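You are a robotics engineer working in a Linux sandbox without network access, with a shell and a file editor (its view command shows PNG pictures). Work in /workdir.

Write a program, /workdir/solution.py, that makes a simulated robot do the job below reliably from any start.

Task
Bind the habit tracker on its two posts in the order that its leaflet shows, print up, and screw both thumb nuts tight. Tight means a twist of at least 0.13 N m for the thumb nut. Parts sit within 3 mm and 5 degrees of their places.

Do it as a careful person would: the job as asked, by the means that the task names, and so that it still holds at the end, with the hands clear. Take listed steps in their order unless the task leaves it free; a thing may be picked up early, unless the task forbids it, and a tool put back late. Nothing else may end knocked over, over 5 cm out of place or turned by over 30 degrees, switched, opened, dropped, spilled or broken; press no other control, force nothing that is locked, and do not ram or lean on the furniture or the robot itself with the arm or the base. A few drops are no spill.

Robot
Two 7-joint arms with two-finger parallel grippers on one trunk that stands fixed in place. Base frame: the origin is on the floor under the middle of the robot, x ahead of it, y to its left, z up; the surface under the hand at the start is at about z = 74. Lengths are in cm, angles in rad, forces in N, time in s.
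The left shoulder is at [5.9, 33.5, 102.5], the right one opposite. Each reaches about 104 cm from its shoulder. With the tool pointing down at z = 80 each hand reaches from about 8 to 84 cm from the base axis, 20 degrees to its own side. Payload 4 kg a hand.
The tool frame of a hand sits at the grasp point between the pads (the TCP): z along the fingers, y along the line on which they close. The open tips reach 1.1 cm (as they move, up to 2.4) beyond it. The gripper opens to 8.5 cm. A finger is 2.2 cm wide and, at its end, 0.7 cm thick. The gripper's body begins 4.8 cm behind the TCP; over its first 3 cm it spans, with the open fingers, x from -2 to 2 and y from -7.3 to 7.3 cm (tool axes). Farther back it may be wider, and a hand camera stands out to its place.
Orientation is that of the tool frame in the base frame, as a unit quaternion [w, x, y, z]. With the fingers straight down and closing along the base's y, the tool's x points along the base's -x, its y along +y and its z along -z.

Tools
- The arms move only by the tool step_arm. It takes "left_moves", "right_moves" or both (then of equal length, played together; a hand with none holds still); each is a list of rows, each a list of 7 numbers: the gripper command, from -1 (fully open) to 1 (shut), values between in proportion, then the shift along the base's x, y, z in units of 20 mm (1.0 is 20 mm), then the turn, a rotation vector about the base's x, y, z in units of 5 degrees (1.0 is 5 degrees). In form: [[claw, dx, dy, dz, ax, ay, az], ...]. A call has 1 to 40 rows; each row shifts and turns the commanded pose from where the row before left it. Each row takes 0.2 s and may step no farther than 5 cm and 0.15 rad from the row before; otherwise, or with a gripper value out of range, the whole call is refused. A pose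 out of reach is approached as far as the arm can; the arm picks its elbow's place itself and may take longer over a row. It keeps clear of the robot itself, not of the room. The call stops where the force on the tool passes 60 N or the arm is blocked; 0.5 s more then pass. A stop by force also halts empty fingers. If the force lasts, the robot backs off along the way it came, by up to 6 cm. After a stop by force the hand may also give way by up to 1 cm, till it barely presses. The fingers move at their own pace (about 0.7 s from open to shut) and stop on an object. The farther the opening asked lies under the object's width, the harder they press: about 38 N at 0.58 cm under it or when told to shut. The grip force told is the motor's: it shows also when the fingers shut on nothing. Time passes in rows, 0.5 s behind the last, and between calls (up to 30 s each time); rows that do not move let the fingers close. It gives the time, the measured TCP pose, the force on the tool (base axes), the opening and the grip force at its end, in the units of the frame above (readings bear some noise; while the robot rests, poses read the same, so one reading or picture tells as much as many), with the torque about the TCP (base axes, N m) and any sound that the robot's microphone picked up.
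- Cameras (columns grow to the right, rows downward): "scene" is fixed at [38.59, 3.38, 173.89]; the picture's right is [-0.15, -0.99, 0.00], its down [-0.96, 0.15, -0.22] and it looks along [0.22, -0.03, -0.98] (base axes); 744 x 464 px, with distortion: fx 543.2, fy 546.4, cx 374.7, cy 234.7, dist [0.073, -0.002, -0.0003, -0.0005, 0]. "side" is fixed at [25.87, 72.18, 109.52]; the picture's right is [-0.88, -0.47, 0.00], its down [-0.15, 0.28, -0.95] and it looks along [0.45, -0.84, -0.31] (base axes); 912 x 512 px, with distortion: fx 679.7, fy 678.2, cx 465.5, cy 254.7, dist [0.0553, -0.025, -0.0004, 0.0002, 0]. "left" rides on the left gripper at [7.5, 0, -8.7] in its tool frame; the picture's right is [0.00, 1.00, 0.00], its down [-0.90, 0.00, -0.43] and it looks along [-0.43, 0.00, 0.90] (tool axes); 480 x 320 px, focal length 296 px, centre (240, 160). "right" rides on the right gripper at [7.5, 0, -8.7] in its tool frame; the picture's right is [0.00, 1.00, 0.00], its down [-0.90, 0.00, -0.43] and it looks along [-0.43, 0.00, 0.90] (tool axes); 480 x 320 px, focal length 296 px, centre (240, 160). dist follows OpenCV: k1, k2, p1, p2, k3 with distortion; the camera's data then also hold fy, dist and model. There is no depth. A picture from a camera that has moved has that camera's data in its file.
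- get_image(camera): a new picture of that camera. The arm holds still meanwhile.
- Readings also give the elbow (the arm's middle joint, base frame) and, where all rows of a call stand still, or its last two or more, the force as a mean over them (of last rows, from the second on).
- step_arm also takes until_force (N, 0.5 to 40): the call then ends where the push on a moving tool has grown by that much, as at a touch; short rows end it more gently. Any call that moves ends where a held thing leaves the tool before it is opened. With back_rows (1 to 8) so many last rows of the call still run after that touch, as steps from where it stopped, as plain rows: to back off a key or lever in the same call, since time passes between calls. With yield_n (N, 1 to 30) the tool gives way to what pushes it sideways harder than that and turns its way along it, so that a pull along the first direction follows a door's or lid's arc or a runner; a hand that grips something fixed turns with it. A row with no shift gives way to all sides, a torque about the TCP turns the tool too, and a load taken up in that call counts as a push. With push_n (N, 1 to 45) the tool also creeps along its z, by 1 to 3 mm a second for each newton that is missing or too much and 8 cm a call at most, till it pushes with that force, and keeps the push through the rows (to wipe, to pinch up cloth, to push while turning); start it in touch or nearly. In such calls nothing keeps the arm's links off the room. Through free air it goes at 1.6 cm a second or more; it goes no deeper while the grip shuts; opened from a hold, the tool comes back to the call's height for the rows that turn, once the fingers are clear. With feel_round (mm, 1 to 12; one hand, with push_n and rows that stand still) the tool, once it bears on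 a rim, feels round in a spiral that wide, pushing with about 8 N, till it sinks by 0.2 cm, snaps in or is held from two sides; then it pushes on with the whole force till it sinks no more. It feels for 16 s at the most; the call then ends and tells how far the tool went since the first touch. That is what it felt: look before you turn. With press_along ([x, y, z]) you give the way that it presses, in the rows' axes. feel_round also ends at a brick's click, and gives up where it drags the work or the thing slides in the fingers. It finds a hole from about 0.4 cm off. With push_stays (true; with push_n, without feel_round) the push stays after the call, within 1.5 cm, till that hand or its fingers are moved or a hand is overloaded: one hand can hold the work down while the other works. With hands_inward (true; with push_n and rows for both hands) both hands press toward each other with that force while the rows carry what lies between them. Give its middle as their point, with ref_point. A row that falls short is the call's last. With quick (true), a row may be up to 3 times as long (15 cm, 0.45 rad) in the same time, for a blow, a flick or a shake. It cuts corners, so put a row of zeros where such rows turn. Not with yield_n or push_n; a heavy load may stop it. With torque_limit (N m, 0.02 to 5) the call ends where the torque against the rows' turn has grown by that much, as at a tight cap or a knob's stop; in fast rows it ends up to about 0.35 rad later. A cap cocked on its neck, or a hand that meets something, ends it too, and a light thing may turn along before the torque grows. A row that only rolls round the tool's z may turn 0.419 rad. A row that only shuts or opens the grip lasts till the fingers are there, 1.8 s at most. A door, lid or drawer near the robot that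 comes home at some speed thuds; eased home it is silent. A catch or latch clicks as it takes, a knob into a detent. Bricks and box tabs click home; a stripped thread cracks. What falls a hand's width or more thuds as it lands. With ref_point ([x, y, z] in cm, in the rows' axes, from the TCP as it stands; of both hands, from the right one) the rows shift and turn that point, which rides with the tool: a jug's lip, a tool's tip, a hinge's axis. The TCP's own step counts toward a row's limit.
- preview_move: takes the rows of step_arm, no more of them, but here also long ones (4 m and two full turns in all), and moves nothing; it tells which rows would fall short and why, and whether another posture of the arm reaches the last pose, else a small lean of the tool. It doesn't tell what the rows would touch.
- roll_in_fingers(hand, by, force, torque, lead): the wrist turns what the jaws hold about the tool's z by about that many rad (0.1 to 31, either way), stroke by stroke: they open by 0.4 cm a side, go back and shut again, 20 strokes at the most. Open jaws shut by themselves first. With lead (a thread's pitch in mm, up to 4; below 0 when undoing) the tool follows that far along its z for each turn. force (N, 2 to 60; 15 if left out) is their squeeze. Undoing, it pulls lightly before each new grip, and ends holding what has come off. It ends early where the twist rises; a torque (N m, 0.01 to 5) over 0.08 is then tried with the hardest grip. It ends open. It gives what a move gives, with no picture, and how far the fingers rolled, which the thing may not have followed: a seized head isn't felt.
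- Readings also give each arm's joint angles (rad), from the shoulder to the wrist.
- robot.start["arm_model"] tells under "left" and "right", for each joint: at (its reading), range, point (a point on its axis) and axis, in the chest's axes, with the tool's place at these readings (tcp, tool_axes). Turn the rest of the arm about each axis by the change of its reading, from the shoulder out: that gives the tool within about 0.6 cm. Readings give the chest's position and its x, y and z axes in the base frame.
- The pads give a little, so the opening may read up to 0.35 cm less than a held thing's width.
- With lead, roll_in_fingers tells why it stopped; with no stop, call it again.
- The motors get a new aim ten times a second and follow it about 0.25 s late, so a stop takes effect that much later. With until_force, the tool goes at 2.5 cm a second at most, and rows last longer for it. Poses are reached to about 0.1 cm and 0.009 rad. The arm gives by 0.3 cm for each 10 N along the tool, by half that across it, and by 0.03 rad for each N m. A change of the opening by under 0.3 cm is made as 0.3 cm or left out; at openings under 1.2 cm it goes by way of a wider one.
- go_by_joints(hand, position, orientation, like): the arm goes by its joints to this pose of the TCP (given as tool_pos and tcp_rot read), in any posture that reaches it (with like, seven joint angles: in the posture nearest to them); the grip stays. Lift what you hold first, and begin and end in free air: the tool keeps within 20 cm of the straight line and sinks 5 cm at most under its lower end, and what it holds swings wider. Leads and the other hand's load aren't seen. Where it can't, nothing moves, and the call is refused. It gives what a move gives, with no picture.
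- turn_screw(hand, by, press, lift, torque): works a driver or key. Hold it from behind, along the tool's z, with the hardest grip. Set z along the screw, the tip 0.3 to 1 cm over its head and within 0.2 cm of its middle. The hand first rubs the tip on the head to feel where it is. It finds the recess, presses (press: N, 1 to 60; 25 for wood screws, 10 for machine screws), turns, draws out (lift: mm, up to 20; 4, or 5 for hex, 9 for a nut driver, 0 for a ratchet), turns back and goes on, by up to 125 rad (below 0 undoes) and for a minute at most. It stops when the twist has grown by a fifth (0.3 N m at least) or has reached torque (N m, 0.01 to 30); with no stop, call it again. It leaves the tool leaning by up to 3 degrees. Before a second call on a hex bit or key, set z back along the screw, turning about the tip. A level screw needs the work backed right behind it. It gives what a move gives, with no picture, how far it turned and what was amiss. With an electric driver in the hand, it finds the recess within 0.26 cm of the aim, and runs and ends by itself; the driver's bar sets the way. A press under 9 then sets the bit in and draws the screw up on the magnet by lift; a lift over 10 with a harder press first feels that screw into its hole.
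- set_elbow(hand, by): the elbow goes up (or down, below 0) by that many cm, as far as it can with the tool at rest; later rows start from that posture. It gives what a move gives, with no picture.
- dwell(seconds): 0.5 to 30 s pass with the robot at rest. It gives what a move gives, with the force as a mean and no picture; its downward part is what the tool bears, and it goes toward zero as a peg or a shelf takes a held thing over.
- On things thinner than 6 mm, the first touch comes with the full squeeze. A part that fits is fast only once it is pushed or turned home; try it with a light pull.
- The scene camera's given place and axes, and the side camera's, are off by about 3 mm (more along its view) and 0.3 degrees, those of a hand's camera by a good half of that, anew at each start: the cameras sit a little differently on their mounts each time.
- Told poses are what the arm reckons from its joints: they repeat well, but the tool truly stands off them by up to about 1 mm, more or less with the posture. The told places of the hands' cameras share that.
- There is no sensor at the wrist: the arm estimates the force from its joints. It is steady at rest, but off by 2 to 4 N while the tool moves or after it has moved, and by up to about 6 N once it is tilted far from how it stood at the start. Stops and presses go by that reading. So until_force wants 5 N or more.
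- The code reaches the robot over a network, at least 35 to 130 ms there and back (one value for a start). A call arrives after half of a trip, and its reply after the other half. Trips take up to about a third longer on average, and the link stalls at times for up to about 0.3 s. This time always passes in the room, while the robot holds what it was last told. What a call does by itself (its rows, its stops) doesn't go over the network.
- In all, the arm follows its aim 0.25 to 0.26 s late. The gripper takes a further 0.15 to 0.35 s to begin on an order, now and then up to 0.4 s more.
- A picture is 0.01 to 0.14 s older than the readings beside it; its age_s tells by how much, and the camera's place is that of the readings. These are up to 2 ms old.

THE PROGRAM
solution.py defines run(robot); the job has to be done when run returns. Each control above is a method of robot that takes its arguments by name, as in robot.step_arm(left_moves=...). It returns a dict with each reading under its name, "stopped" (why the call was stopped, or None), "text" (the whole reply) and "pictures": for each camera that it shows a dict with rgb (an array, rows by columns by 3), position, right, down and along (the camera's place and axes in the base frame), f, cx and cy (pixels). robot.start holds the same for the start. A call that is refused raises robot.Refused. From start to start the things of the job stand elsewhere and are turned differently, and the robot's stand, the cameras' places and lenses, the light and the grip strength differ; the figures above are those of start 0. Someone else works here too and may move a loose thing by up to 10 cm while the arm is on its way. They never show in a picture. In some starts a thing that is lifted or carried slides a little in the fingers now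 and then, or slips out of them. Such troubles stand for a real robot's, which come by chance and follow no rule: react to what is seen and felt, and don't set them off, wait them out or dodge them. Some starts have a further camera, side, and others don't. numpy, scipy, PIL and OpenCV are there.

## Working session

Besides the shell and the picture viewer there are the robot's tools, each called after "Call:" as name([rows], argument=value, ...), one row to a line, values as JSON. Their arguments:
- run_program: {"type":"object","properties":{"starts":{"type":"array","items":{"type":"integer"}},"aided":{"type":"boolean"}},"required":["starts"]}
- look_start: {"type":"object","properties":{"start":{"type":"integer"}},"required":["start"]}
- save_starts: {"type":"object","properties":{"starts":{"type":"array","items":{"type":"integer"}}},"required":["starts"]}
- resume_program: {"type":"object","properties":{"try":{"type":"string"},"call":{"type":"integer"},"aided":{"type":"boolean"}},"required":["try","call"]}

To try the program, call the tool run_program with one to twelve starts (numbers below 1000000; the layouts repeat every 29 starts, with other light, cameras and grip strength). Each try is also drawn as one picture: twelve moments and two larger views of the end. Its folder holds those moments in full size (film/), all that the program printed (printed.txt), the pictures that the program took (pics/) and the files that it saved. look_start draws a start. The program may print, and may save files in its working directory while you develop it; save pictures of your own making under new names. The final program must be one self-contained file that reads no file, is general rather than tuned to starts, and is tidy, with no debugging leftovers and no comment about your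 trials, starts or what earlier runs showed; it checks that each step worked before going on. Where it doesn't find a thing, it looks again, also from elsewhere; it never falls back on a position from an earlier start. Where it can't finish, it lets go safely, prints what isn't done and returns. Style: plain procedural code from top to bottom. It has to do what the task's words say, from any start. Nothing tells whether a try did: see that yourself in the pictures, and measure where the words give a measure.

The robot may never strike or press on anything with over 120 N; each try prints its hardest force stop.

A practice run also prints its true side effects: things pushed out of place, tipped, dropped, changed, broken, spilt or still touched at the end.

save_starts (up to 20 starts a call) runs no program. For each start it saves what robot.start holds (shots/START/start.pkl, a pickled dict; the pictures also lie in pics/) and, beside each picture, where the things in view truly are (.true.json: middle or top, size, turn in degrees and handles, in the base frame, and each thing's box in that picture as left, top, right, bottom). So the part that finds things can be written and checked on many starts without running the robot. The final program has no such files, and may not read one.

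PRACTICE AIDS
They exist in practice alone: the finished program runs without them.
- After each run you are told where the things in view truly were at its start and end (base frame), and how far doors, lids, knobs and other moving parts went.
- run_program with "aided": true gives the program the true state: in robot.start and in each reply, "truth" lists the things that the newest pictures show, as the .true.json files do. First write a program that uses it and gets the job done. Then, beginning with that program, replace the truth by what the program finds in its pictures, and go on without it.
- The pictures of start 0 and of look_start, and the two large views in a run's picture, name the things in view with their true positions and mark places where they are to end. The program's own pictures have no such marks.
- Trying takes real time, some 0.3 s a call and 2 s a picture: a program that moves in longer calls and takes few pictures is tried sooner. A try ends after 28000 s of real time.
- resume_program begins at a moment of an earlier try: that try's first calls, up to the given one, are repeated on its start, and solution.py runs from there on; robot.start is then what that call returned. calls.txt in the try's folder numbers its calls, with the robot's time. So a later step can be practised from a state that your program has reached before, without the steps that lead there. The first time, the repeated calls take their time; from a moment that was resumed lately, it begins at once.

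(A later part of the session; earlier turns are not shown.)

```bash
cd /workdir/dev; cat build.sh; cat p1.py
```

```text
#!/bin/sh
cd /workdir/dev; cat p1.py p2.py p3.py $( [ -f p3b.py ] && echo p3b.py ) p4.py > core.py
if [ "$1" = final ]; then cp core.py ../solution.py; else cat core.py hooks.py $1 > ../solution.py; fi
python -c "import ast;ast.parse(open('/workdir/solution.py').read())" && wc -l core.py
"""Bind the habit tracker on its two posts in the leaflet's order and tighten both thumb nuts.

Lengths are in cm and poses are 4 x 4 matrices in the base frame. A sheet's frame lies in the
middle of its upper face, with x toward its holes; a nut's frame lies in its middle, with z along
its thread.
"""
from types import SimpleNamespace

import cv2
import numpy as np
from scipy.optimize import least_squares, linear_sum_assignment
from scipy.spatial.transform import Rotation

LENGTH, HOLE_SPAN, HOLE_RADIUS, BAND = 14.8, 10.0, 0.4, 2.0
POST_HEIGHT, POST_RADIUS, POST_TIP_RADIUS = 4.8, 0.29, 0.205
NUT_RADIUS, NUT_HEIGHT, NUT_BORE = 0.9, 1.2, 0.26
BOARD_HEIGHT, RAIL_HEIGHT = 0.8, 0.8
LEAFLET_WIDTH, LEAFLET_HEIGHT, LEAFLET_LEAN, LEAFLET_LIFT = 42.0, 29.7, 60.0, 0.55
PAD_WIDTH, PAD_THICKNESS, FULL_GAP = 2.2, 0.7, 8.5
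CAMERA_PLACE, CAMERA_PITCH = (7.5, 0.0, -8.75), 25.6

SIDE = {"left": 1, "right": -1}
TABLE_GUESS = 74.0
WRIST_LENGTH, EASY_REACH, FULL_REACH = 30.95, 70.0, 72.6
GRIP_DEPTH = 0.62
THREAD_PITCH_MM, TORQUE, LEAST_TORQUE = 1.0, 0.2, 0.16
LYING, HELD = (0.6, 0.6, 0.8, 6, 4, 4), (0.15, 0.7, 0.3, 6, 3, 1)

BACK, FRONT, SPINE = "back cover", "front cover", "spine bar"
SEASONS = ("blue", "green", "yellow", "orange")
SHEETS = {
    BACK: SimpleNamespace(colour="navy", width=5.8, thickness=0.3, holes=2.0),
    FRONT: SimpleNamespace(colour="navy", width=5.8, thickness=0.3, holes=2.0),
    SPINE: SimpleNamespace(colour="brass", width=1.6, thickness=0.3, holes=0.0),
    **{f"{c} page block": SimpleNamespace(colour=c, width=5.8, thickness=0.6, holes=2.0) for c in SEASONS},
    **{f"{c} tab card": SimpleNamespace(colour=c, width=5.8, thickness=0.2, holes=2.0) for c in SEASONS},
}


# ---------------------------------------------------------------- geometry

def shift(x=0.0, y=0.0, z=0.0):
    pose = np.eye(4)
    pose[:3, 3] = x, y, z
    return pose


def turn(x=0.0, y=0.0, z=0.0):
    """The pose of a rotation vector, given in degrees."""
    pose = np.eye(4)
    pose[:3, :3] = Rotation.from_rotvec([x, y, z], degrees=True).as_matrix()
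    return pose


def nudges(steps):
    """Poses from rows of a shift and a rotation vector in degrees."""
    steps = np.atleast_2d(steps)
    poses = np.tile(np.eye(4), (len(steps), 1, 1))
    poses[:, :3, :3] = Rotation.from_rotvec(steps[:, 3:], degrees=True).as_matrix()
    poses[:, :3, 3] = steps[:, :3]
    return poses


def place(pose, points):
    """Points of a frame in the base frame; with many poses, one set of points for each."""
    return np.atleast_2d(points) @ np.swapaxes(pose[..., :3, :3], -1, -2) + pose[..., None, :3, 3]


def between(first, second):
    """The second pose as seen from the first."""
    return np.linalg.inv(first) @ second


def heading(pose):
    return np.degrees(np.arctan2(pose[1, 0], pose[0, 0]))


def tilt(pose):
    return np.degrees(np.arccos(np.clip(pose[..., 2, 2], -1, 1)))


def levelled(pose):
    return shift(*pose[:3, 3]) @ turn(z=heading(pose))


def lattice(xs, ys, zs=0.0):
    return np.stack(np.meshgrid(xs, ys, zs, indexing="ij"), -1).reshape(-1, 3).astype(float)


def line(start, end, count):
    """Edge points along a line, each row a point and its tangent."""
    start, end = np.array(start, float), np.array(end, float)
    points = start + np.outer((np.arange(count) + 0.5) / count, end - start)
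    return np.c_[points, np.tile((end - start) / np.linalg.norm(end - start), (count, 1))]


def circle(middle, radius, count):
    """Edge points round a level circle, each row a point and its tangent."""
    angles = np.arange(count) * 2 * np.pi / count
    cos, sin = np.cos(angles), np.sin(angles)
    return np.c_[np.c_[cos, sin, 0 * cos] * radius + middle, -sin, cos, 0 * cos]


def tip_reach(gap):
    """How far the fingertips stand out beyond the tool point at this opening."""
    return np.interp(gap, [0, 1.8, 2.6, 4, 5.84, 6.64, 7.5, 8.5], [2.42, 2.45, 2.42, 2.28, 1.98, 1.78, 1.52, 1.1])


# ---------------------------------------------------------------- pictures

def ramp(values, zero, one):
    return np.clip((values - zero) / (one - zero), 0, 1)


def white_balance(rgb):
    """The gains that make the picture's greys grey; they are its bluest large group of light, pale pixels."""
    pixels = rgb[::3, ::3].reshape(-1, 3) + 1.0
    light = pixels.mean(1)
    pixels = pixels[(light > 0.6 * np.percentile(light, 75)) & (pixels.max(1) < 250)]
    pixels /= pixels.mean(1, keepdims=True)
    pixels = pixels[(np.ptp(pixels, axis=1) < 0.45) & (abs(pixels[:, 1] - 1.02) < 0.08)]
    if len(pixels) < 200:
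        return np.ones(3)
    warmth = pixels[:, 0] - pixels[:, 2]
    middle = np.percentile(warmth, 25, method="nearest")
    for _ in range(4):
        near = abs(warmth - middle) < 0.06
        middle = np.median(warmth[near])
    return 1 / np.median(pixels[near], axis=0)


def colour_maps(rgb, gain):
    """How much each pixel looks like each material. A channel at its limit bends the hue, which is allowed for."""
    smooth = cv2.GaussianBlur(rgb, (0, 0), 0.7)
    burnt = ramp(smooth, 238, 253)
    balanced = smooth * (gain + burnt * (gain.max() - gain))
    hue, saturation, value = cv2.split(cv2.cvtColor(balanced.astype(np.float32), cv2.COLOR_RGB2HSV))
    greys = value[(saturation < 0.12) & (value > 70)]
    value = value / (np.median(greys) if len(greys) > 500 else 150)

    def hues(low, high, soft):
        return ramp(hue - low, -soft, 0) * ramp(hue - high, soft, 0)

    lit = ramp(value, 0.25, 0.4)
    red, blue = burnt[..., 0], burnt[..., 2]
    maps = {
        "blue": hues(203 - 18 * blue, 221, 6) * ramp(saturation, 0.14, 0.27) * ramp(value, 0.4, 0.6),
        "navy": hues(226, 250, 6) * ramp(saturation, 0.1, 0.2) * ramp(value, 1.1, 0.9) * ramp(value, 0.15, 0.3),
        "green": hues(95, 145, 20) * ramp(saturation, 0.1, 0.2) * lit,
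        "yellow": hues(46, 68, 5) * ramp(saturation, 0.17, 0.32) * lit,
        "orange": hues(18, 32 + 11 * red, 5) * ramp(saturation, 0.36, 0.48) * lit,
        "brass": hues(36, 68, 5) * ramp(saturation + 0.15 * red * ramp(hue, 42, 48), 0.34, 0.46) * ramp(value, 0.15, 0.3),
        "white": ramp(saturation, 0.22, 0.14) * ramp(value, 0.8, 1.4),
        "vivid": saturation * ramp(value, 0.15, 0.35),
        "golden": (balanced[..., :2].min(2) - balanced[..., 2]) / (balanced.max(2) + 20),
        "ink": ramp((1 - smooth / (cv2.morphologyEx(smooth, cv2.MORPH_CLOSE, np.ones((25, 25))) + 1)).max(2), 0.15, 0.4),
    }
    return {colour: image.astype(np.float32) for colour, image in maps.items()}


def make_view(picture, gain=None):
    rgb = picture["rgb"].astype(np.float32)
    gain = white_balance(rgb) if gain is None else gain
    return SimpleNamespace(
        rgb=rgb, gain=gain, maps=colour_maps(rgb, gain), hidden=np.zeros(rgb.shape[:2], np.uint8),
        position=np.array(picture["position"], float),
        axes=np.array([picture["right"], picture["down"], picture["along"]], float),
        focal=np.array([picture["f"], picture.get("fy", picture["f"])]),
        centre=np.array([picture["cx"], picture["cy"]]) - 0.5, distortion=picture.get("dist"))


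def tool_of(view):
    """The pose of the tool that carries this hand camera, which is steadier than the tool's own reading."""
    camera = shift(*view.position)
    camera[:3, :3] = view.axes.T
    return camera @ np.linalg.inv(shift(*CAMERA_PLACE) @ turn(y=-CAMERA_PITCH) @ turn(z=90))


def project(view, points):
    local = (points - view.position) @ view.axes.T
    flat = np.clip(local[..., :2] / np.maximum(local[..., 2:], 0.1), -3, 3)
    if view.distortion is not None:
        k1, k2, p1, p2, k3 = view.distortion
        square = np.minimum((flat ** 2).sum(-1, keepdims=True), 1.5)
        skew = np.array([p2, p1])
        radial = 1 + square * (k1 + square * (k2 + square * k3))
        flat = flat * (radial + 2 * (flat @ skew)[..., None]) + square * skew
    return flat * view.focal + view.centre


def sample(image, pixels, outside=0.0):
    """Values of an image at a table of pixel places."""
    return cv2.remap(image, pixels.astype(np.float32), None, cv2.INTER_LINEAR, borderValue=(outside,) * 3)


def visible(view, pixels):
    return sample(view.hidden, pixels, 1) == 0


def hide(view, points):
    """Leave whatever lies within the outline of these points out of all measuring."""
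    outline = cv2.convexHull(np.round(project(view, points)).astype(np.int32))
    cv2.fillConvexPoly(view.hidden, outline, 1)


def hide_fingers(view, tool, gap):
    tip = tip_reach(gap)
    for side in (-1, 1):
        pad = lattice([-1.15, 1.15], side * (gap / 2 + np.array([-0.05, 0.85])), [tip + 0.08, tip - 3.8])
        back = lattice([-1.0, 1.0], side * (gap / 2 + 2.0), [tip - 1.5, tip - 3.8])
        links = lattice([-1.7, 1.7], side * np.array([gap / 2 - 0.1, gap / 2 + 4.2]), [tip - 3.3, tip - 7])
        hide(view, place(tool, np.r_[pad, back]))
        hide(view, place(tool, links))


# ---------------------------------------------------------------- fitting models to pictures

def colour_score(view, terms, poses):
    """For each pose, the weighted sum of the colours found at the model's points."""
    total = np.zeros(len(poses))
    for colour, weight, points in terms:
        known = np.where(view.hidden, np.float32(0.3), view.maps[colour])
        for first in range(0, len(poses), 8000):
            pixels = project(view, place(poses[first:first + 8000], points))
            total[first:first + 8000] += weight * sample(known, pixels, 0.3).mean(1)
    return total


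def colour_search(view, terms, poses, spread, rounds=10):
    """Breed the best of these poses with ever smaller nudges; gives the winner and its score."""
    random = np.random.default_rng(0)
    lean = tilt(poses[0])
    for shrink in np.geomspace(1, 0.15, rounds):
        scores = colour_score(view, terms, poses) - 0.002 * abs(tilt(poses) - lean)
        order = np.argsort(-scores)[:25]
        best, score = poses[order], scores[order[0]]
        steps = random.normal(size=(20 * len(best), 6)) * spread * shrink
        young = np.tile(best, (20, 1, 1)) @ nudges(steps * [1, 1, 0, 1, 1, 1])
        sight = view.position - young[:, :3, 3]
        young[:, :3, 3] += sight / np.linalg.norm(sight, axis=1, keepdims=True) * steps[:, 2:3]
        poses = np.r_[best, young]
    return best[0], score


def find_edges(view, edges, pose, reach, patch):
    """The strongest step across each edge point: its place, its normal, whether it is in sight, its weight.

    With a patch, only steps out of that patch count, which has to lie to the left of the tangents.
    """
    at = project(view, place(pose, edges[:, :3]))
    along = project(view, place(pose, edges[:, :3] + 0.01 * edges[:, 3:])) - at
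    along /= np.linalg.norm(along, axis=1, keepdims=True) + 1e-9
    normal = along[:, ::-1] * [-1, 1]
    steps = np.arange(-reach - 1, reach + 1.1, 0.5)
    across = at[:, None] + steps[:, None] * normal[:, None]
    if patch is None:
        profile = sum(sample(view.rgb, across + aside * along[:, None]) for aside in (-1, 0, 1)) / 3
        strength = np.linalg.norm(profile[:, 2:] - profile[:, :-2], axis=2) / 20
    else:
        profile = sample(patch, across)
        strength = np.maximum(profile[:, :-2] - profile[:, 2:], 0) / 0.15
    clear = visible(view, across - 2 * normal[:, None]) & visible(view, across + 2 * normal[:, None])
    inner = strength[:, 1:-1]
    peaks = inner * (inner >= strength[:, :-2]) * (inner >= strength[:, 2:]) * clear[:, 2:-2]
    best = np.argmax(peaks * np.exp(-0.7 * (steps[2:-2] / reach) ** 2), axis=1)
    rows = np.arange(len(at))
    before, peak, after = (strength[rows, best + i] for i in range(3))
    offset = steps[best + 2] + 0.25 * np.clip((after - before) / np.maximum(2 * peak - before - after, 1e-6), -1, 1)
    return at + offset[:, None] * normal, normal, clear[:, len(steps) // 2], np.minimum(peaks[rows, best], 1)


def fit_edges(view, edges, pose, freedom, reaches=(5, 3, 2), patch=None):
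    """Move a model, by about its freedom, till its edges lie on those of the picture.

    Gives the pose and the share of the visible edge points that were met.
    """
    step, freedom = np.zeros(6), np.array(freedom, float)
    for reach in reaches:
        found, normal, seen, weight = find_edges(view, edges, pose @ nudges(step * freedom)[0], reach, patch)

        def misses(trial):
            return ((project(view, place(pose @ nudges(trial * freedom)[0], edges[:, :3])) - found) * normal).sum(1)

        step = least_squares(lambda trial: np.r_[misses(trial) * weight, 0.15 * reach * trial], step,
                             loss="cauchy", f_scale=reach / 5, max_nfev=25).x
    met = seen & (weight > 0.3) & (abs(misses(step)) < 1)
    return pose @ nudges(step * freedom)[0], met.sum() / max(seen.sum(), len(edges) / 3)


def patch_of(view, colour):
    """A colour's map with fine print wiped out and its borders softened."""
    closed = cv2.morphologyEx(view.maps[colour], cv2.MORPH_CLOSE, np.ones((5, 5), np.uint8))
    return cv2.GaussianBlur(closed, (0, 0), 1.5)


def spots(view, colour, middle, radius, pitch):
    """The points of a level grid round a middle at which the picture shows this colour."""
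    steps = np.arange(-radius, radius + pitch / 2, pitch)
    points = (lattice(steps, steps) + middle).reshape(len(steps), len(steps), 3)
    pixels = project(view, points)
    return points[(sample(view.maps[colour], pixels) > 0.4) & visible(view, pixels)]


def turned_at(points, headings):
    """A level pose for each of these points with each of these headings."""
    steps = np.zeros((len(points), len(headings), 6))
    steps[..., :3] = points[:, None]
    steps[..., 5] = headings
    return nudges(steps.reshape(-1, 6))


def camera_error(view, tool, gap):
    """How far the open pads seem to stand off their place, in tool axes, and how well they fit."""
    edges = []
    for inner, out in ((gap / 2, 1), (-gap / 2, -1)):
        edges += [line([0.55, inner, 1.1], [-0.55, inner, 1.1], 10), line([-1.1, inner, 0.5], [-1.1, inner, -2.3], 14),
                  line([1.02, inner + 0.1 * out, 0.9], [1.02, inner + 0.5 * out, 0.9], 6),
                  line([1.1, inner + 0.65 * out, 0.5], [1.1, inner + 0.65 * out, -0.2], 5)]
    fits = [fit_edges(view, np.concatenate(edges), tool @ shift(*start), [0.5, 0.5, 0.5, 0, 0, 0], (8, 5, 3, 2))
            for start in lattice([-0.25, 0, 0.25], [-0.2, 0, 0.2])]
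    pose, share = max(fits, key=lambda fit: fit[1])
    return between(tool, pose)[:3, 3], share


# ---------------------------------------------------------------- the sheets

def coloured_strip(name):
    """From where to where, across it, a sheet has its colour."""
    half = SHEETS[name].width / 2
    return (half - BAND if "block" in name else -half), half


def sheet_terms(name, margin):
    """Where a sheet shows its colour and where, a margin outside it, that colour ends."""
    sheet = SHEETS[name]
    low, high = coloured_strip(name)
    margin = min(margin, (high - low) / 3)
    along, across = np.linspace(-6.9, 6.9, 10), np.linspace(low + 0.4, high - 0.4, 5)

    def rim(out):
        ends = [-LENGTH / 2 - out, LENGTH / 2 + out]
        return np.r_[lattice([low - out, high + out], along), lattice(across, ends)]

    terms = [(sheet.colour, 0.7, rim(-margin)), (sheet.colour, -0.7, rim(margin))]
    label = lattice([-1.6, -1.1, -0.6], np.linspace(-2.6, 2.6, 4))
    if "block" in name:
        page = lattice([-2.2, -1.0, 0.2], along[::2] + 0.7)
        return terms + [("white", 0.3, page), (sheet.colour, -0.4, page), ("white", -0.1, lattice(high + 1.0, along))]
    if name == SPINE:
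        return terms + [("brass", 0.3, lattice(0, along)), ("brass", -0.5, lattice([-1.9, 1.9], along))]
    if name == FRONT:
        return terms + [("white", 0.3, label), ("navy", -0.3, label)]
    label = np.r_[label, -label]
    return terms + [(sheet.colour, 0.3, label), ("white", -0.8 if name == BACK else 0.0, label)]


def hole_places(name):
    return lattice(SHEETS[name].holes, [-HOLE_SPAN / 2, HOLE_SPAN / 2])


def outline(low, high):
    """Edge points counter-clockwise round a strip of a sheet's length."""
    corners = [[high, -LENGTH / 2, 0], [high, LENGTH / 2, 0], [low, LENGTH / 2, 0], [low, -LENGTH / 2, 0]]
    return np.concatenate([line(corners[i], corners[(i + 1) % 4], 16 if i % 2 else 36) for i in range(4)])


def sheet_edges(name):
    half = SHEETS[name].width / 2
    edges = [outline(-half, half)]
    if "block" in name:
        edges.append(line([half - BAND, -LENGTH / 2, 0], [half - BAND, LENGTH / 2, 0], 36))
    if name != BACK:
        edges += [circle(hole, HOLE_RADIUS, 20) for hole in hole_places(name)]
    return np.concatenate(edges)


def hole_contrast(view, name, pose):
    """How plainly the picture shows holes where this pose puts them."""
    holes = hole_places(name)
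    inside = np.concatenate([circle(hole, 0.2, 8)[:, :3] for hole in holes])
    around = np.concatenate([circle(hole, 0.65, 8)[:, :3] for hole in holes])
    pixels = project(view, place(pose, np.r_[inside, around])).reshape(2, -1, 2)
    colours = sample(view.rgb, pixels)
    change = np.linalg.norm(colours[0] - colours[1], axis=1) / (np.linalg.norm(colours[1], axis=1) + 20)
    return (change * visible(view, pixels).all(0)).mean()


def spot_sheet(view, name, middle, radius):
    """The likeliest level pose of a sheet round this middle, and its score."""
    points = spots(view, SHEETS[name].colour, middle, radius, 0.8)
    if len(points) == 0:
        return None, 0.0
    seeds = turned_at(points, np.arange(0, 360, 15)) @ shift(-np.mean(coloured_strip(name)))
    pose, _ = colour_search(view, sheet_terms(name, 0.7), seeds, [0.5, 0.5, 0, 0, 0, 5], 6)
    return colour_search(view, sheet_terms(name, 0.35), pose[None], [0.3, 0.3, 0, 0, 0, 2], 6)


def measure_sheet(view, name, guess, spread):
    """The pose of a sheet that lies within about this spread of the guess, and how well it fits (0 to 1)."""
    patch, edges = patch_of(view, SHEETS[name].colour), sheet_edges(name)
    random = np.random.default_rng(0)
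    best, best_share = guess, 0.0
    for attempt in range(40):
        start = guess
        if attempt > 2:
            start = (best if attempt % 2 else guess) @ nudges(random.normal(size=6) * spread)[0]
        if attempt % 3:
            reaches = (14, 7) if attempt % 3 == 1 else (36, 20, 10, 5)
            start, _ = fit_edges(view, outline(*coloured_strip(name)), start, spread, reaches, patch)
        pose, share = fit_edges(view, edges, start, spread)
        if share > best_share and colour_score(view, sheet_terms(name, 0.5)[:1], pose[None])[0] > 0.3:
            best, best_share = pose, share
        if attempt >= 2 and best_share > 0.88:
            break
    return best, best_share


# ---------------------------------------------------------------- posts and nuts

def post_tips(back):
    return place(back, hole_places(BACK) + [0, 0, POST_HEIGHT])


def measure_post(view, tip):
    """The tip of a post seen from nearly above, at its known height, and how clearly it shows (0 to 1)."""
    rim = circle([0, 0, -0.25], POST_RADIUS, 24)[:, :3]
    rings = np.r_[circle([0, 0, 0], POST_TIP_RADIUS, 24)[:, :3], rim[rim[:, :2] @ (view.position - tip)[:2] < 0]]
    outward = rings * [1, 1, 0] / np.linalg.norm(rings[:, :2], axis=1, keepdims=True)
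    places = lattice(np.arange(-0.25, 0.251, 0.01), np.arange(-0.25, 0.251, 0.01)) + tip
    inner, outer = (sample(view.rgb, project(view, places[:, None] + rings + side * outward)) for side in (-0.025, 0.025))
    clearness = np.tanh(np.linalg.norm(inner - outer, axis=2) / 40).mean(1)
    return places[np.argmax(clearness)], clearness.max()


def spot_nuts(view, middle, radius):
    """Places of small golden things round a middle, at its height, the likeliest first."""
    def disc(width):
        return cv2.getStructuringElement(cv2.MORPH_ELLIPSE, (width, width))

    steps = np.arange(-radius, radius, 0.2)
    points = (lattice(steps, steps) + middle).reshape(len(steps), len(steps), 3)
    pixels = project(view, points)
    clear = visible(view, pixels)
    golden = cv2.morphologyEx(sample(view.maps["golden"], pixels) * clear, cv2.MORPH_CLOSE, disc(5))
    small = cv2.morphologyEx(cv2.morphologyEx(golden, cv2.MORPH_TOPHAT, disc(17)), cv2.MORPH_OPEN, disc(5))
    score = cv2.GaussianBlur(small, (0, 0), 2.5) * clear
    peaks = (score > 0.07) & (score == cv2.dilate(score, disc(13)))
    return points[peaks][np.argsort(-score[peaks])]


def nut_edges(view, pose):
    """The rims, the bore and the flanks of a nut as far as this view can show them."""
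    eye = between(pose, shift(*view.position))[:3, 3]
    edges = []
    for end in (-1, 1):
        rim = circle([0, 0, end * NUT_HEIGHT / 2], NUT_RADIUS - 0.02, 36)
        if end * eye[2] > 0.25 * np.linalg.norm(eye):
            edges += [rim, circle([0, 0, end * NUT_HEIGHT / 2], NUT_BORE, 20)]
        else:
            edges.append(rim[rim[:, :2] @ eye[:2] > NUT_RADIUS ** 2])
    aside = np.cross([0, 0, 1], eye)
    if np.linalg.norm(aside) > 0.3 * np.linalg.norm(eye):
        aside *= (NUT_RADIUS - 0.02) / np.linalg.norm(aside)
        edges += [line(side * aside - [0, 0, 0.5], side * aside + [0, 0, 0.5], 6) for side in (-1, 1)]
    return np.concatenate(edges)


def fit_nut(view, starts, freedom):
    """The best fit of a nut from these starting poses, and how well it fits (0 to 1)."""
    best, best_share = starts[0], 0.0
    for pose in starts:
        pose, _ = fit_edges(view, nut_edges(view, pose), pose, freedom, (6, 4))
        pose, share = fit_edges(view, nut_edges(view, pose), pose, freedom, (3, 2))
        body = place(pose, np.concatenate([circle([0, 0, z], 0.6, 12)[:, :3] for z in (-0.5, 0, 0.5)]))
        pixels = project(view, body)[None]
        golden = sample(view.maps["golden"], pixels)[visible(view, pixels)]
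        if share > best_share and len(golden) and np.percentile(golden, 75) > 0.15:
            best, best_share = pose, share
    return best, best_share


def measure_nut(view, middle):
    """The pose of a loose nut near this middle, upright or on its side, and how well it fits."""
    near = lattice([0, -0.3, 0.3], [0, -0.3, 0.3]) + middle
    upright = fit_nut(view, turned_at(near, [0]), [0.4, 0.4, 0.4, 0, 0, 0])
    if upright[1] > 0.85:
        return upright
    lying = turned_at(near[[0, 4, 5, 7, 8]], np.arange(0, 180, 22.5)) @ turn(y=90)
    return max(upright, fit_nut(view, lying, [0.4, 0.4, 0.4, 15, 3, 0]), key=lambda fit: fit[1])


# ---------------------------------------------------------------- the leaflet
# Its frame lies in the middle of its lower edge, with x up the sheet and y to the reader's left.

def cell_point(step, down, left):
    """A point of a step's cell, counted from the middle of the cell's upper edge, along the drawings' slant."""
    row, column = divmod(step - 1, 5)
    points = lattice(26.9 - 8.75 * row - np.atleast_1d(down), left)
    return points + np.outer(points[:, 1], [0.28, 0, 0]) + [0, 16.1 - 8.05 * column, 0]


def leaflet_corners(leaflet):
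    return place(leaflet, lattice([-0.6, LEAFLET_HEIGHT], [-LEAFLET_WIDTH / 2, LEAFLET_WIDTH / 2]))


def spot_leaflet(view, middle, facing):
    """The pose of the leaflet, which stands on the table round this middle, and how well it fits."""
    drawn = np.concatenate([cell_point(step, [3.7, 6.6], [-2, 0, 2]) for step in range(2, 13)])
    large = np.r_[lattice([3.2, 5, 6.2], [-9.5, -18]), lattice([3.5, 5.5], [-5, -2, 1]), lattice(28.4, [0, 4, 8, 15, 18])]
    blank = np.concatenate([np.r_[cell_point(step, 2.2, [-2, -0.5]), cell_point(step, 8.6, [2, 3])] for step in range(1, 11)])
    margin = np.r_[lattice(28.4, [-5, -9, -13, -17]), lattice(1.6, [-10, -13, -16, -19])]
    terms = [("ink", 0.6, drawn), ("ink", 0.4, large), ("ink", -0.7, blank), ("ink", -0.3, margin)]
    feet = lattice(np.arange(-24, 24, 1.2), np.arange(-36, 36, 1.5)) + middle + [0, 0, LEAFLET_LIFT]
    seeds = turned_at(feet, facing + np.arange(-35, 36, 7)) @ turn(y=-LEAFLET_LEAN)
    pose, score = colour_search(view, terms, seeds, [0.5, 0.8, 1.0, 3, 1.5, 1.5], 12)
    corners = lattice([0, LEAFLET_HEIGHT], [-LEAFLET_WIDTH / 2, LEAFLET_WIDTH / 2])[[0, 2, 3, 1]]
    edges = np.concatenate([line(corners[i - 1], corners[i], 30) for i in range(4)])
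    paper = cv2.GaussianBlur(cv2.morphologyEx(view.rgb[..., 2], cv2.MORPH_CLOSE, np.ones((5, 5))), (0, 0), 1) / 80
    return fit_edges(view, edges, pose, [0.5, 0.5, 1, 2, 2, 1], (7, 4, 2), paper)[0], score


def read_leaflet(view, leaflet):
    """The sheets in the order of the leaflet's steps, or None where a drawing is unclear."""
    def colours(step, down, left):
        pixels = project(view, place(leaflet, cell_point(step, down, left))).reshape(np.size(down), -1, 2)
        return np.median(sample(view.rgb, pixels), axis=1), visible(view, pixels).all()

    names = [name for name in SHEETS if name != BACK]
    hue_of = {"blue": 217, "green": 110, "yellow": 47, "orange": 23, "brass": 38}
    costs = np.zeros((len(names), len(names)))
    for row, step in enumerate(range(2, 2 + len(names))):
        paper = colours(step, [1.7, 2.1, 2.5], np.linspace(-1.5, 1, 5))[0].max(0)
        downs = np.arange(2.6, 4.5, 0.1)
        across, clear = colours(step, downs, np.linspace(-2.4, 1.4, 15))
        if not clear:
            return None
        ink = 1 - (across / paper).min(1)
        top = downs[np.argmax(ink > 0.55 * ink.max())]
        rim = colours(step, top + 0.3, np.linspace(-2.4, 1.4, 15))[0][0] / paper
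        body = colours(step, top + 1.25, np.linspace(-1.6, 2.4, 15))[0][0] / paper
        hue, _, value = cv2.cvtColor(rim[None, None].astype(np.float32), cv2.COLOR_RGB2HSV)[0, 0]
        dark, filled = ramp(value, 0.55, 0.4), ramp(np.ptp(body) / (np.ptp(rim) + 0.02), 0.4, 0.8)
        for column, name in enumerate(names):
            if name == FRONT:
                costs[row, column] = 2 * (1 - dark)
            else:
                off_hue = abs(hue - hue_of[SHEETS[name].colour])
                costs[row, column] = 2 * dark + min(off_hue / 25, 3) + 2 * abs(filled - ("tab" in name))
    rows, columns = linear_sum_assignment(costs)
    return [names[column] for column in columns] if costs[rows, columns].max() < 1.3 else None
```

```bash
cd /workdir/dev; cat p2.py
```

```text
# ---------------------------------------------------------------- moving the arms

def pointing(towards, lean=0.0):
    """The tool's fingers down, turned about the vertical, then leaning about the line on which they close."""
    return turn(z=towards) @ turn(y=180 + lean)


def reported_pose(rig, hand):
    w, x, y, z = rig.now[hand + "_tcp_rot"]
    pose = shift(*(np.array(rig.now[hand + "_tool_pos"]) - rig.reading_error[hand]))
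    pose[:3, :3] = Rotation.from_quat([x, y, z, w]).as_matrix()
    return pose


def roll_and_lean(pose, near):
    """A tool pose's turn about the vertical, within half a turn of `near`, and its lean as a rotation vector."""
    upright = pose @ turn(y=180)
    _, _, z, w = Rotation.from_matrix(upright[:3, :3]).as_quat()
    roll = near + (np.degrees(2 * np.arctan2(z, w)) - near + 180) % 360 - 180
    return np.r_[roll, Rotation.from_matrix((turn(z=-roll) @ upright)[:3, :3]).as_rotvec(degrees=True)]


def strain(rig, hand, *poses):
    """How near these poses come to the arm's limits: 0 when they are easy, infinite when out of reach."""
    total = 0.0
    for pose in poses:
        span = np.linalg.norm(place(pose, [0, 0, -WRIST_LENGTH])[0] - rig.shoulder[hand])
        roll = SIDE[hand] * roll_and_lean(pose, 163 * SIDE[hand])[0]
        if not (30 < span < FULL_REACH and -1 < roll < 305):
            return np.inf
        total += max(span - EASY_REACH, 0) ** 2
    return total


def move(rig, hand, pose, pace=3.0, **options):
    """Go straight to a pose, by `pace` cm a row. Gives whether the tool got there."""
    start = rig.goal[hand]
    first = roll_and_lean(start, SIDE[hand] * (166 - np.degrees(rig.now[hand + "_joint angles"][6])))
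    change = roll_and_lean(pose, SIDE[hand] * 163) - first
    way = pose[:3, 3] - start[:3, 3]
    count = int(np.ceil(max(np.linalg.norm(way) / pace, (abs(change[0]) + np.linalg.norm(change[1:])) / 8, 1)))
    turns = [turn(z=angles[0]) @ turn(*angles[1:]) for angles in first + np.outer(np.arange(count + 1) / count, change)]
    rows = [[rig.claw[hand], *(way / count / 2).tolist(),
             *(Rotation.from_matrix((after @ before.T)[:3, :3]).as_rotvec(degrees=True) / 5).tolist()]
            for before, after in zip(turns, turns[1:])]
    for index in range(0, count, 40):
        rig.now = rig.robot.step_arm(**{hand + "_moves": rows[index:index + 40]}, **options)
        if rig.now["stopped"]:
            break
    reached = reported_pose(rig, hand)
    arrived = not rig.now["stopped"] and np.linalg.norm((reached - pose)[:3, 3]) < 0.6
    rig.goal[hand] = pose if arrived else reached
    return arrived


def feel_to(rig, hand, pose, pace=0.15):
    """Go slowly to a pose and stop at a touch. Gives whether the way was free."""
    return move(rig, hand, pose, pace, until_force=7)


def rise(rig, hand, by, pace=1.5):
    return move(rig, hand, shift(z=by) @ rig.goal[hand], pace)


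def grip(rig, hand, gap):
    rig.claw[hand] = float(np.clip(1 - 2 * gap / FULL_GAP, -1, 1))
    rig.now = rig.robot.step_arm(**{hand + "_moves": [[rig.claw[hand], 0, 0, 0, 0, 0, 0]]})
    return rig.now[hand + "_finger_gap"]


def holds(rig, hand, width):
    return abs(rig.now[hand + "_finger_gap"] - width + 0.1) < 0.4 and rig.now[hand + "_grasp_force"] > 5


def travel(rig, hand, pose):
    """Go to a pose by way of a height at which the fingers and their load clear the posts."""
    ceiling = rig.board + POST_HEIGHT + 4.0
    if rig.goal[hand][2, 3] < ceiling - 0.3 and not rise(rig, hand, ceiling - rig.goal[hand][2, 3]):
        return False
    if not move(rig, hand, shift(z=max(ceiling - pose[2, 3], 0)) @ pose):
        return False
    return pose[2, 3] >= ceiling or move(rig, hand, pose, 0.5, until_force=10)


def raise_elbow(rig, hand):
    """A high elbow stays inside the shoulder's line, away from whatever stands beside the robot."""
    if SIDE[hand] * (rig.now[hand + "_elbow"][1] - rig.shoulder[hand][1]) > -2:
        rig.now = rig.robot.set_elbow(hand=hand, by=8)
        rig.goal[hand] = reported_pose(rig, hand)


def park(rig, hand):
    """Draw a hand back, out of the other's way and of the scene camera's sight."""
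    rest = shift(34, 27 * SIDE[hand] + 6, TABLE_GUESS + 21) @ pointing(90 * SIDE[hand])
    if np.linalg.norm((rig.goal[hand] - rest)[:3, 3]) > 2 and not (travel(rig, hand, rest) or travel(rig, hand, rest)):
        raise RuntimeError(f"the {hand} arm can't draw back")


def take_turn(rig, hand):
    for other in SIDE:
        if other != hand:
            park(rig, other)


def room(rig, pose, gap):
    """The least distance of the hand from the stack, the leaflet and the board."""
    tip = tip_reach(gap)
    pads = lattice([-1.1, 1.1], [-gap / 2 - 0.7, gap / 2 + 0.7], [tip, tip - 1])
    body = np.r_[lattice([-1.0, 1.0], [-gap / 2 - 1.7, -gap / 2, gap / 2, gap / 2 + 1.7], [tip - 1.8, tip - 2.8]),
                 lattice([-1.8, 0, 1.8], np.linspace(-1, 1, 7) * (gap / 2 + 3.0), tip - 3.8),
                 lattice([-2, 0, 2], np.linspace(-7.3, 7.3, 9), [-4.8, -7.8]),
                 lattice([-4.5, 0, 4.5], [-4.5, 0, 4.5], [-9, -13, -18, -24, -31]),
                 lattice([5.5, 7.5, 9.5], [-2.3, 0, 2.3], [-7, -11])]
    points = place(pose, np.r_[body, pads])
    least = points[:len(body), 2].min() - rig.board - 0.3
    boxes = []
    if BACK in rig.seen:
        stack = rig.seen[BACK]
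        boxes.append((stack, [-3.0, -8.4, -2], [3.0, 7.5, rig.stacked]))
        boxes += [(shift(*top), [-0.9, -0.9, -POST_HEIGHT], [0.9, 0.9, 0.8]) for top in post_tips(stack)]
    if rig.leaflet is not None:
        boxes.append((rig.leaflet, [-1, -LEAFLET_WIDTH / 2, -20], [LEAFLET_HEIGHT, LEAFLET_WIDTH / 2, 0.3]))
    for frame, low, high in boxes:
        local = place(np.linalg.inv(frame), points)
        beyond = np.maximum(np.array(low) - local, local - high)
        least = min(least, (np.linalg.norm(np.maximum(beyond, 0), axis=1) + np.minimum(beyond.max(1), 0)).min())
    return least


def clutter(view, middle, pose, gap):
    """How much of the ground under the fingers differs from the ground round a middle (0 to 1)."""
    around = project(view, middle + np.concatenate([circle([0, 0, 0], r, 30)[:, :3] for r in (2.5, 4, 5.5)]))[None]
    grounds = sample(view.maps["vivid"], around)[visible(view, around)]
    ground = np.percentile(grounds, 30) if len(grounds) else 0.0
    aside = gap / 2 + np.array([0, 0.3, 0.6, 0.9])
    feet = place(pose, lattice(np.linspace(-1.3, 1.3, 9), np.r_[-aside, aside], tip_reach(gap)))
    pixels = project(view, feet)[None]
    return np.where(visible(view, pixels), ramp(abs(sample(view.maps["vivid"], pixels) - ground), 0.1, 0.2), 0.1).mean()


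# ---------------------------------------------------------------- looking

def look(rig, camera):
    """A new view, with the fingers and the leaflet's pictures left out."""
    view = make_view(rig.robot.get_image(camera=camera)["pictures"][camera], rig.gain.get(camera))
    if camera in SIDE:
        view.tool = rig.goal[camera] = tool_of(view)
        rig.reading_error[camera] = np.array(rig.now[camera + "_tool_pos"]) - view.tool[:3, 3]
        view.position = view.position - view.tool[:3, :3] @ rig.camera_error.get(camera, np.zeros(3))
        hide_fingers(view, view.tool, rig.now[camera + "_finger_gap"])
    if rig.leaflet is not None:
        sheet = place(rig.leaflet, lattice(np.linspace(0, LEAFLET_HEIGHT, 12), np.linspace(-1, 1, 12) * LEAFLET_WIDTH / 2))
        sheet = sheet[(sheet - view.position) @ view.axes[2] > 3]
        if len(sheet):
            hide(view, sheet)
    return view


def look_at(rig, target, distance, hands=tuple(SIDE), towards=90.0, aside=0.0):
    """Bring a hand camera over a target and look. Gives the hand and the view, or two Nones."""
    options = []
    for hand in hands:
        for roll in np.arange(0, 360, 22.5):
            for lean in (0, 15, 30, 45):
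                offset = np.array(CAMERA_PLACE) + [-0.27 * distance, aside, 0.96 * distance]
                pose = shift(*target) @ pointing(SIDE[hand] * (towards + roll), lean) @ shift(*-offset)
                cost = (strain(rig, hand, pose) + lean / 5 + min(roll, 360 - roll) / 8
                        - 0.2 * SIDE[hand] * target[1])
                options.append((cost, hand, pose))
    for cost, hand, pose in sorted(options, key=lambda option: option[0]):
        if np.isfinite(cost) and room(rig, pose, FULL_GAP) > 1.5:
            take_turn(rig, hand)
            if rig.claw[hand] > -1:
                rise(rig, hand, 2.0)
                grip(rig, hand, FULL_GAP)
            return (hand, look(rig, hand)) if travel(rig, hand, pose) else (None, None)
    return None, None


def overviews(rig):
    """Views of the whole table, one after the other: from the fixed cameras, then from the hands."""
    for hand in SIDE:
        park(rig, hand)
    for camera in ("scene", "side"):
        if camera in rig.robot.start["pictures"]:
            yield look(rig, camera)
    middle = rig.seen[BACK][:3, 3] if BACK in rig.seen else np.array([60.0, 0.0, rig.board])
    for y in (0, -22, -42, 22, 42):
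        for x in (-12, 8):
            _, view = look_at(rig, middle + [x, y, 0], 34)
            if view is not None:
                yield view
```

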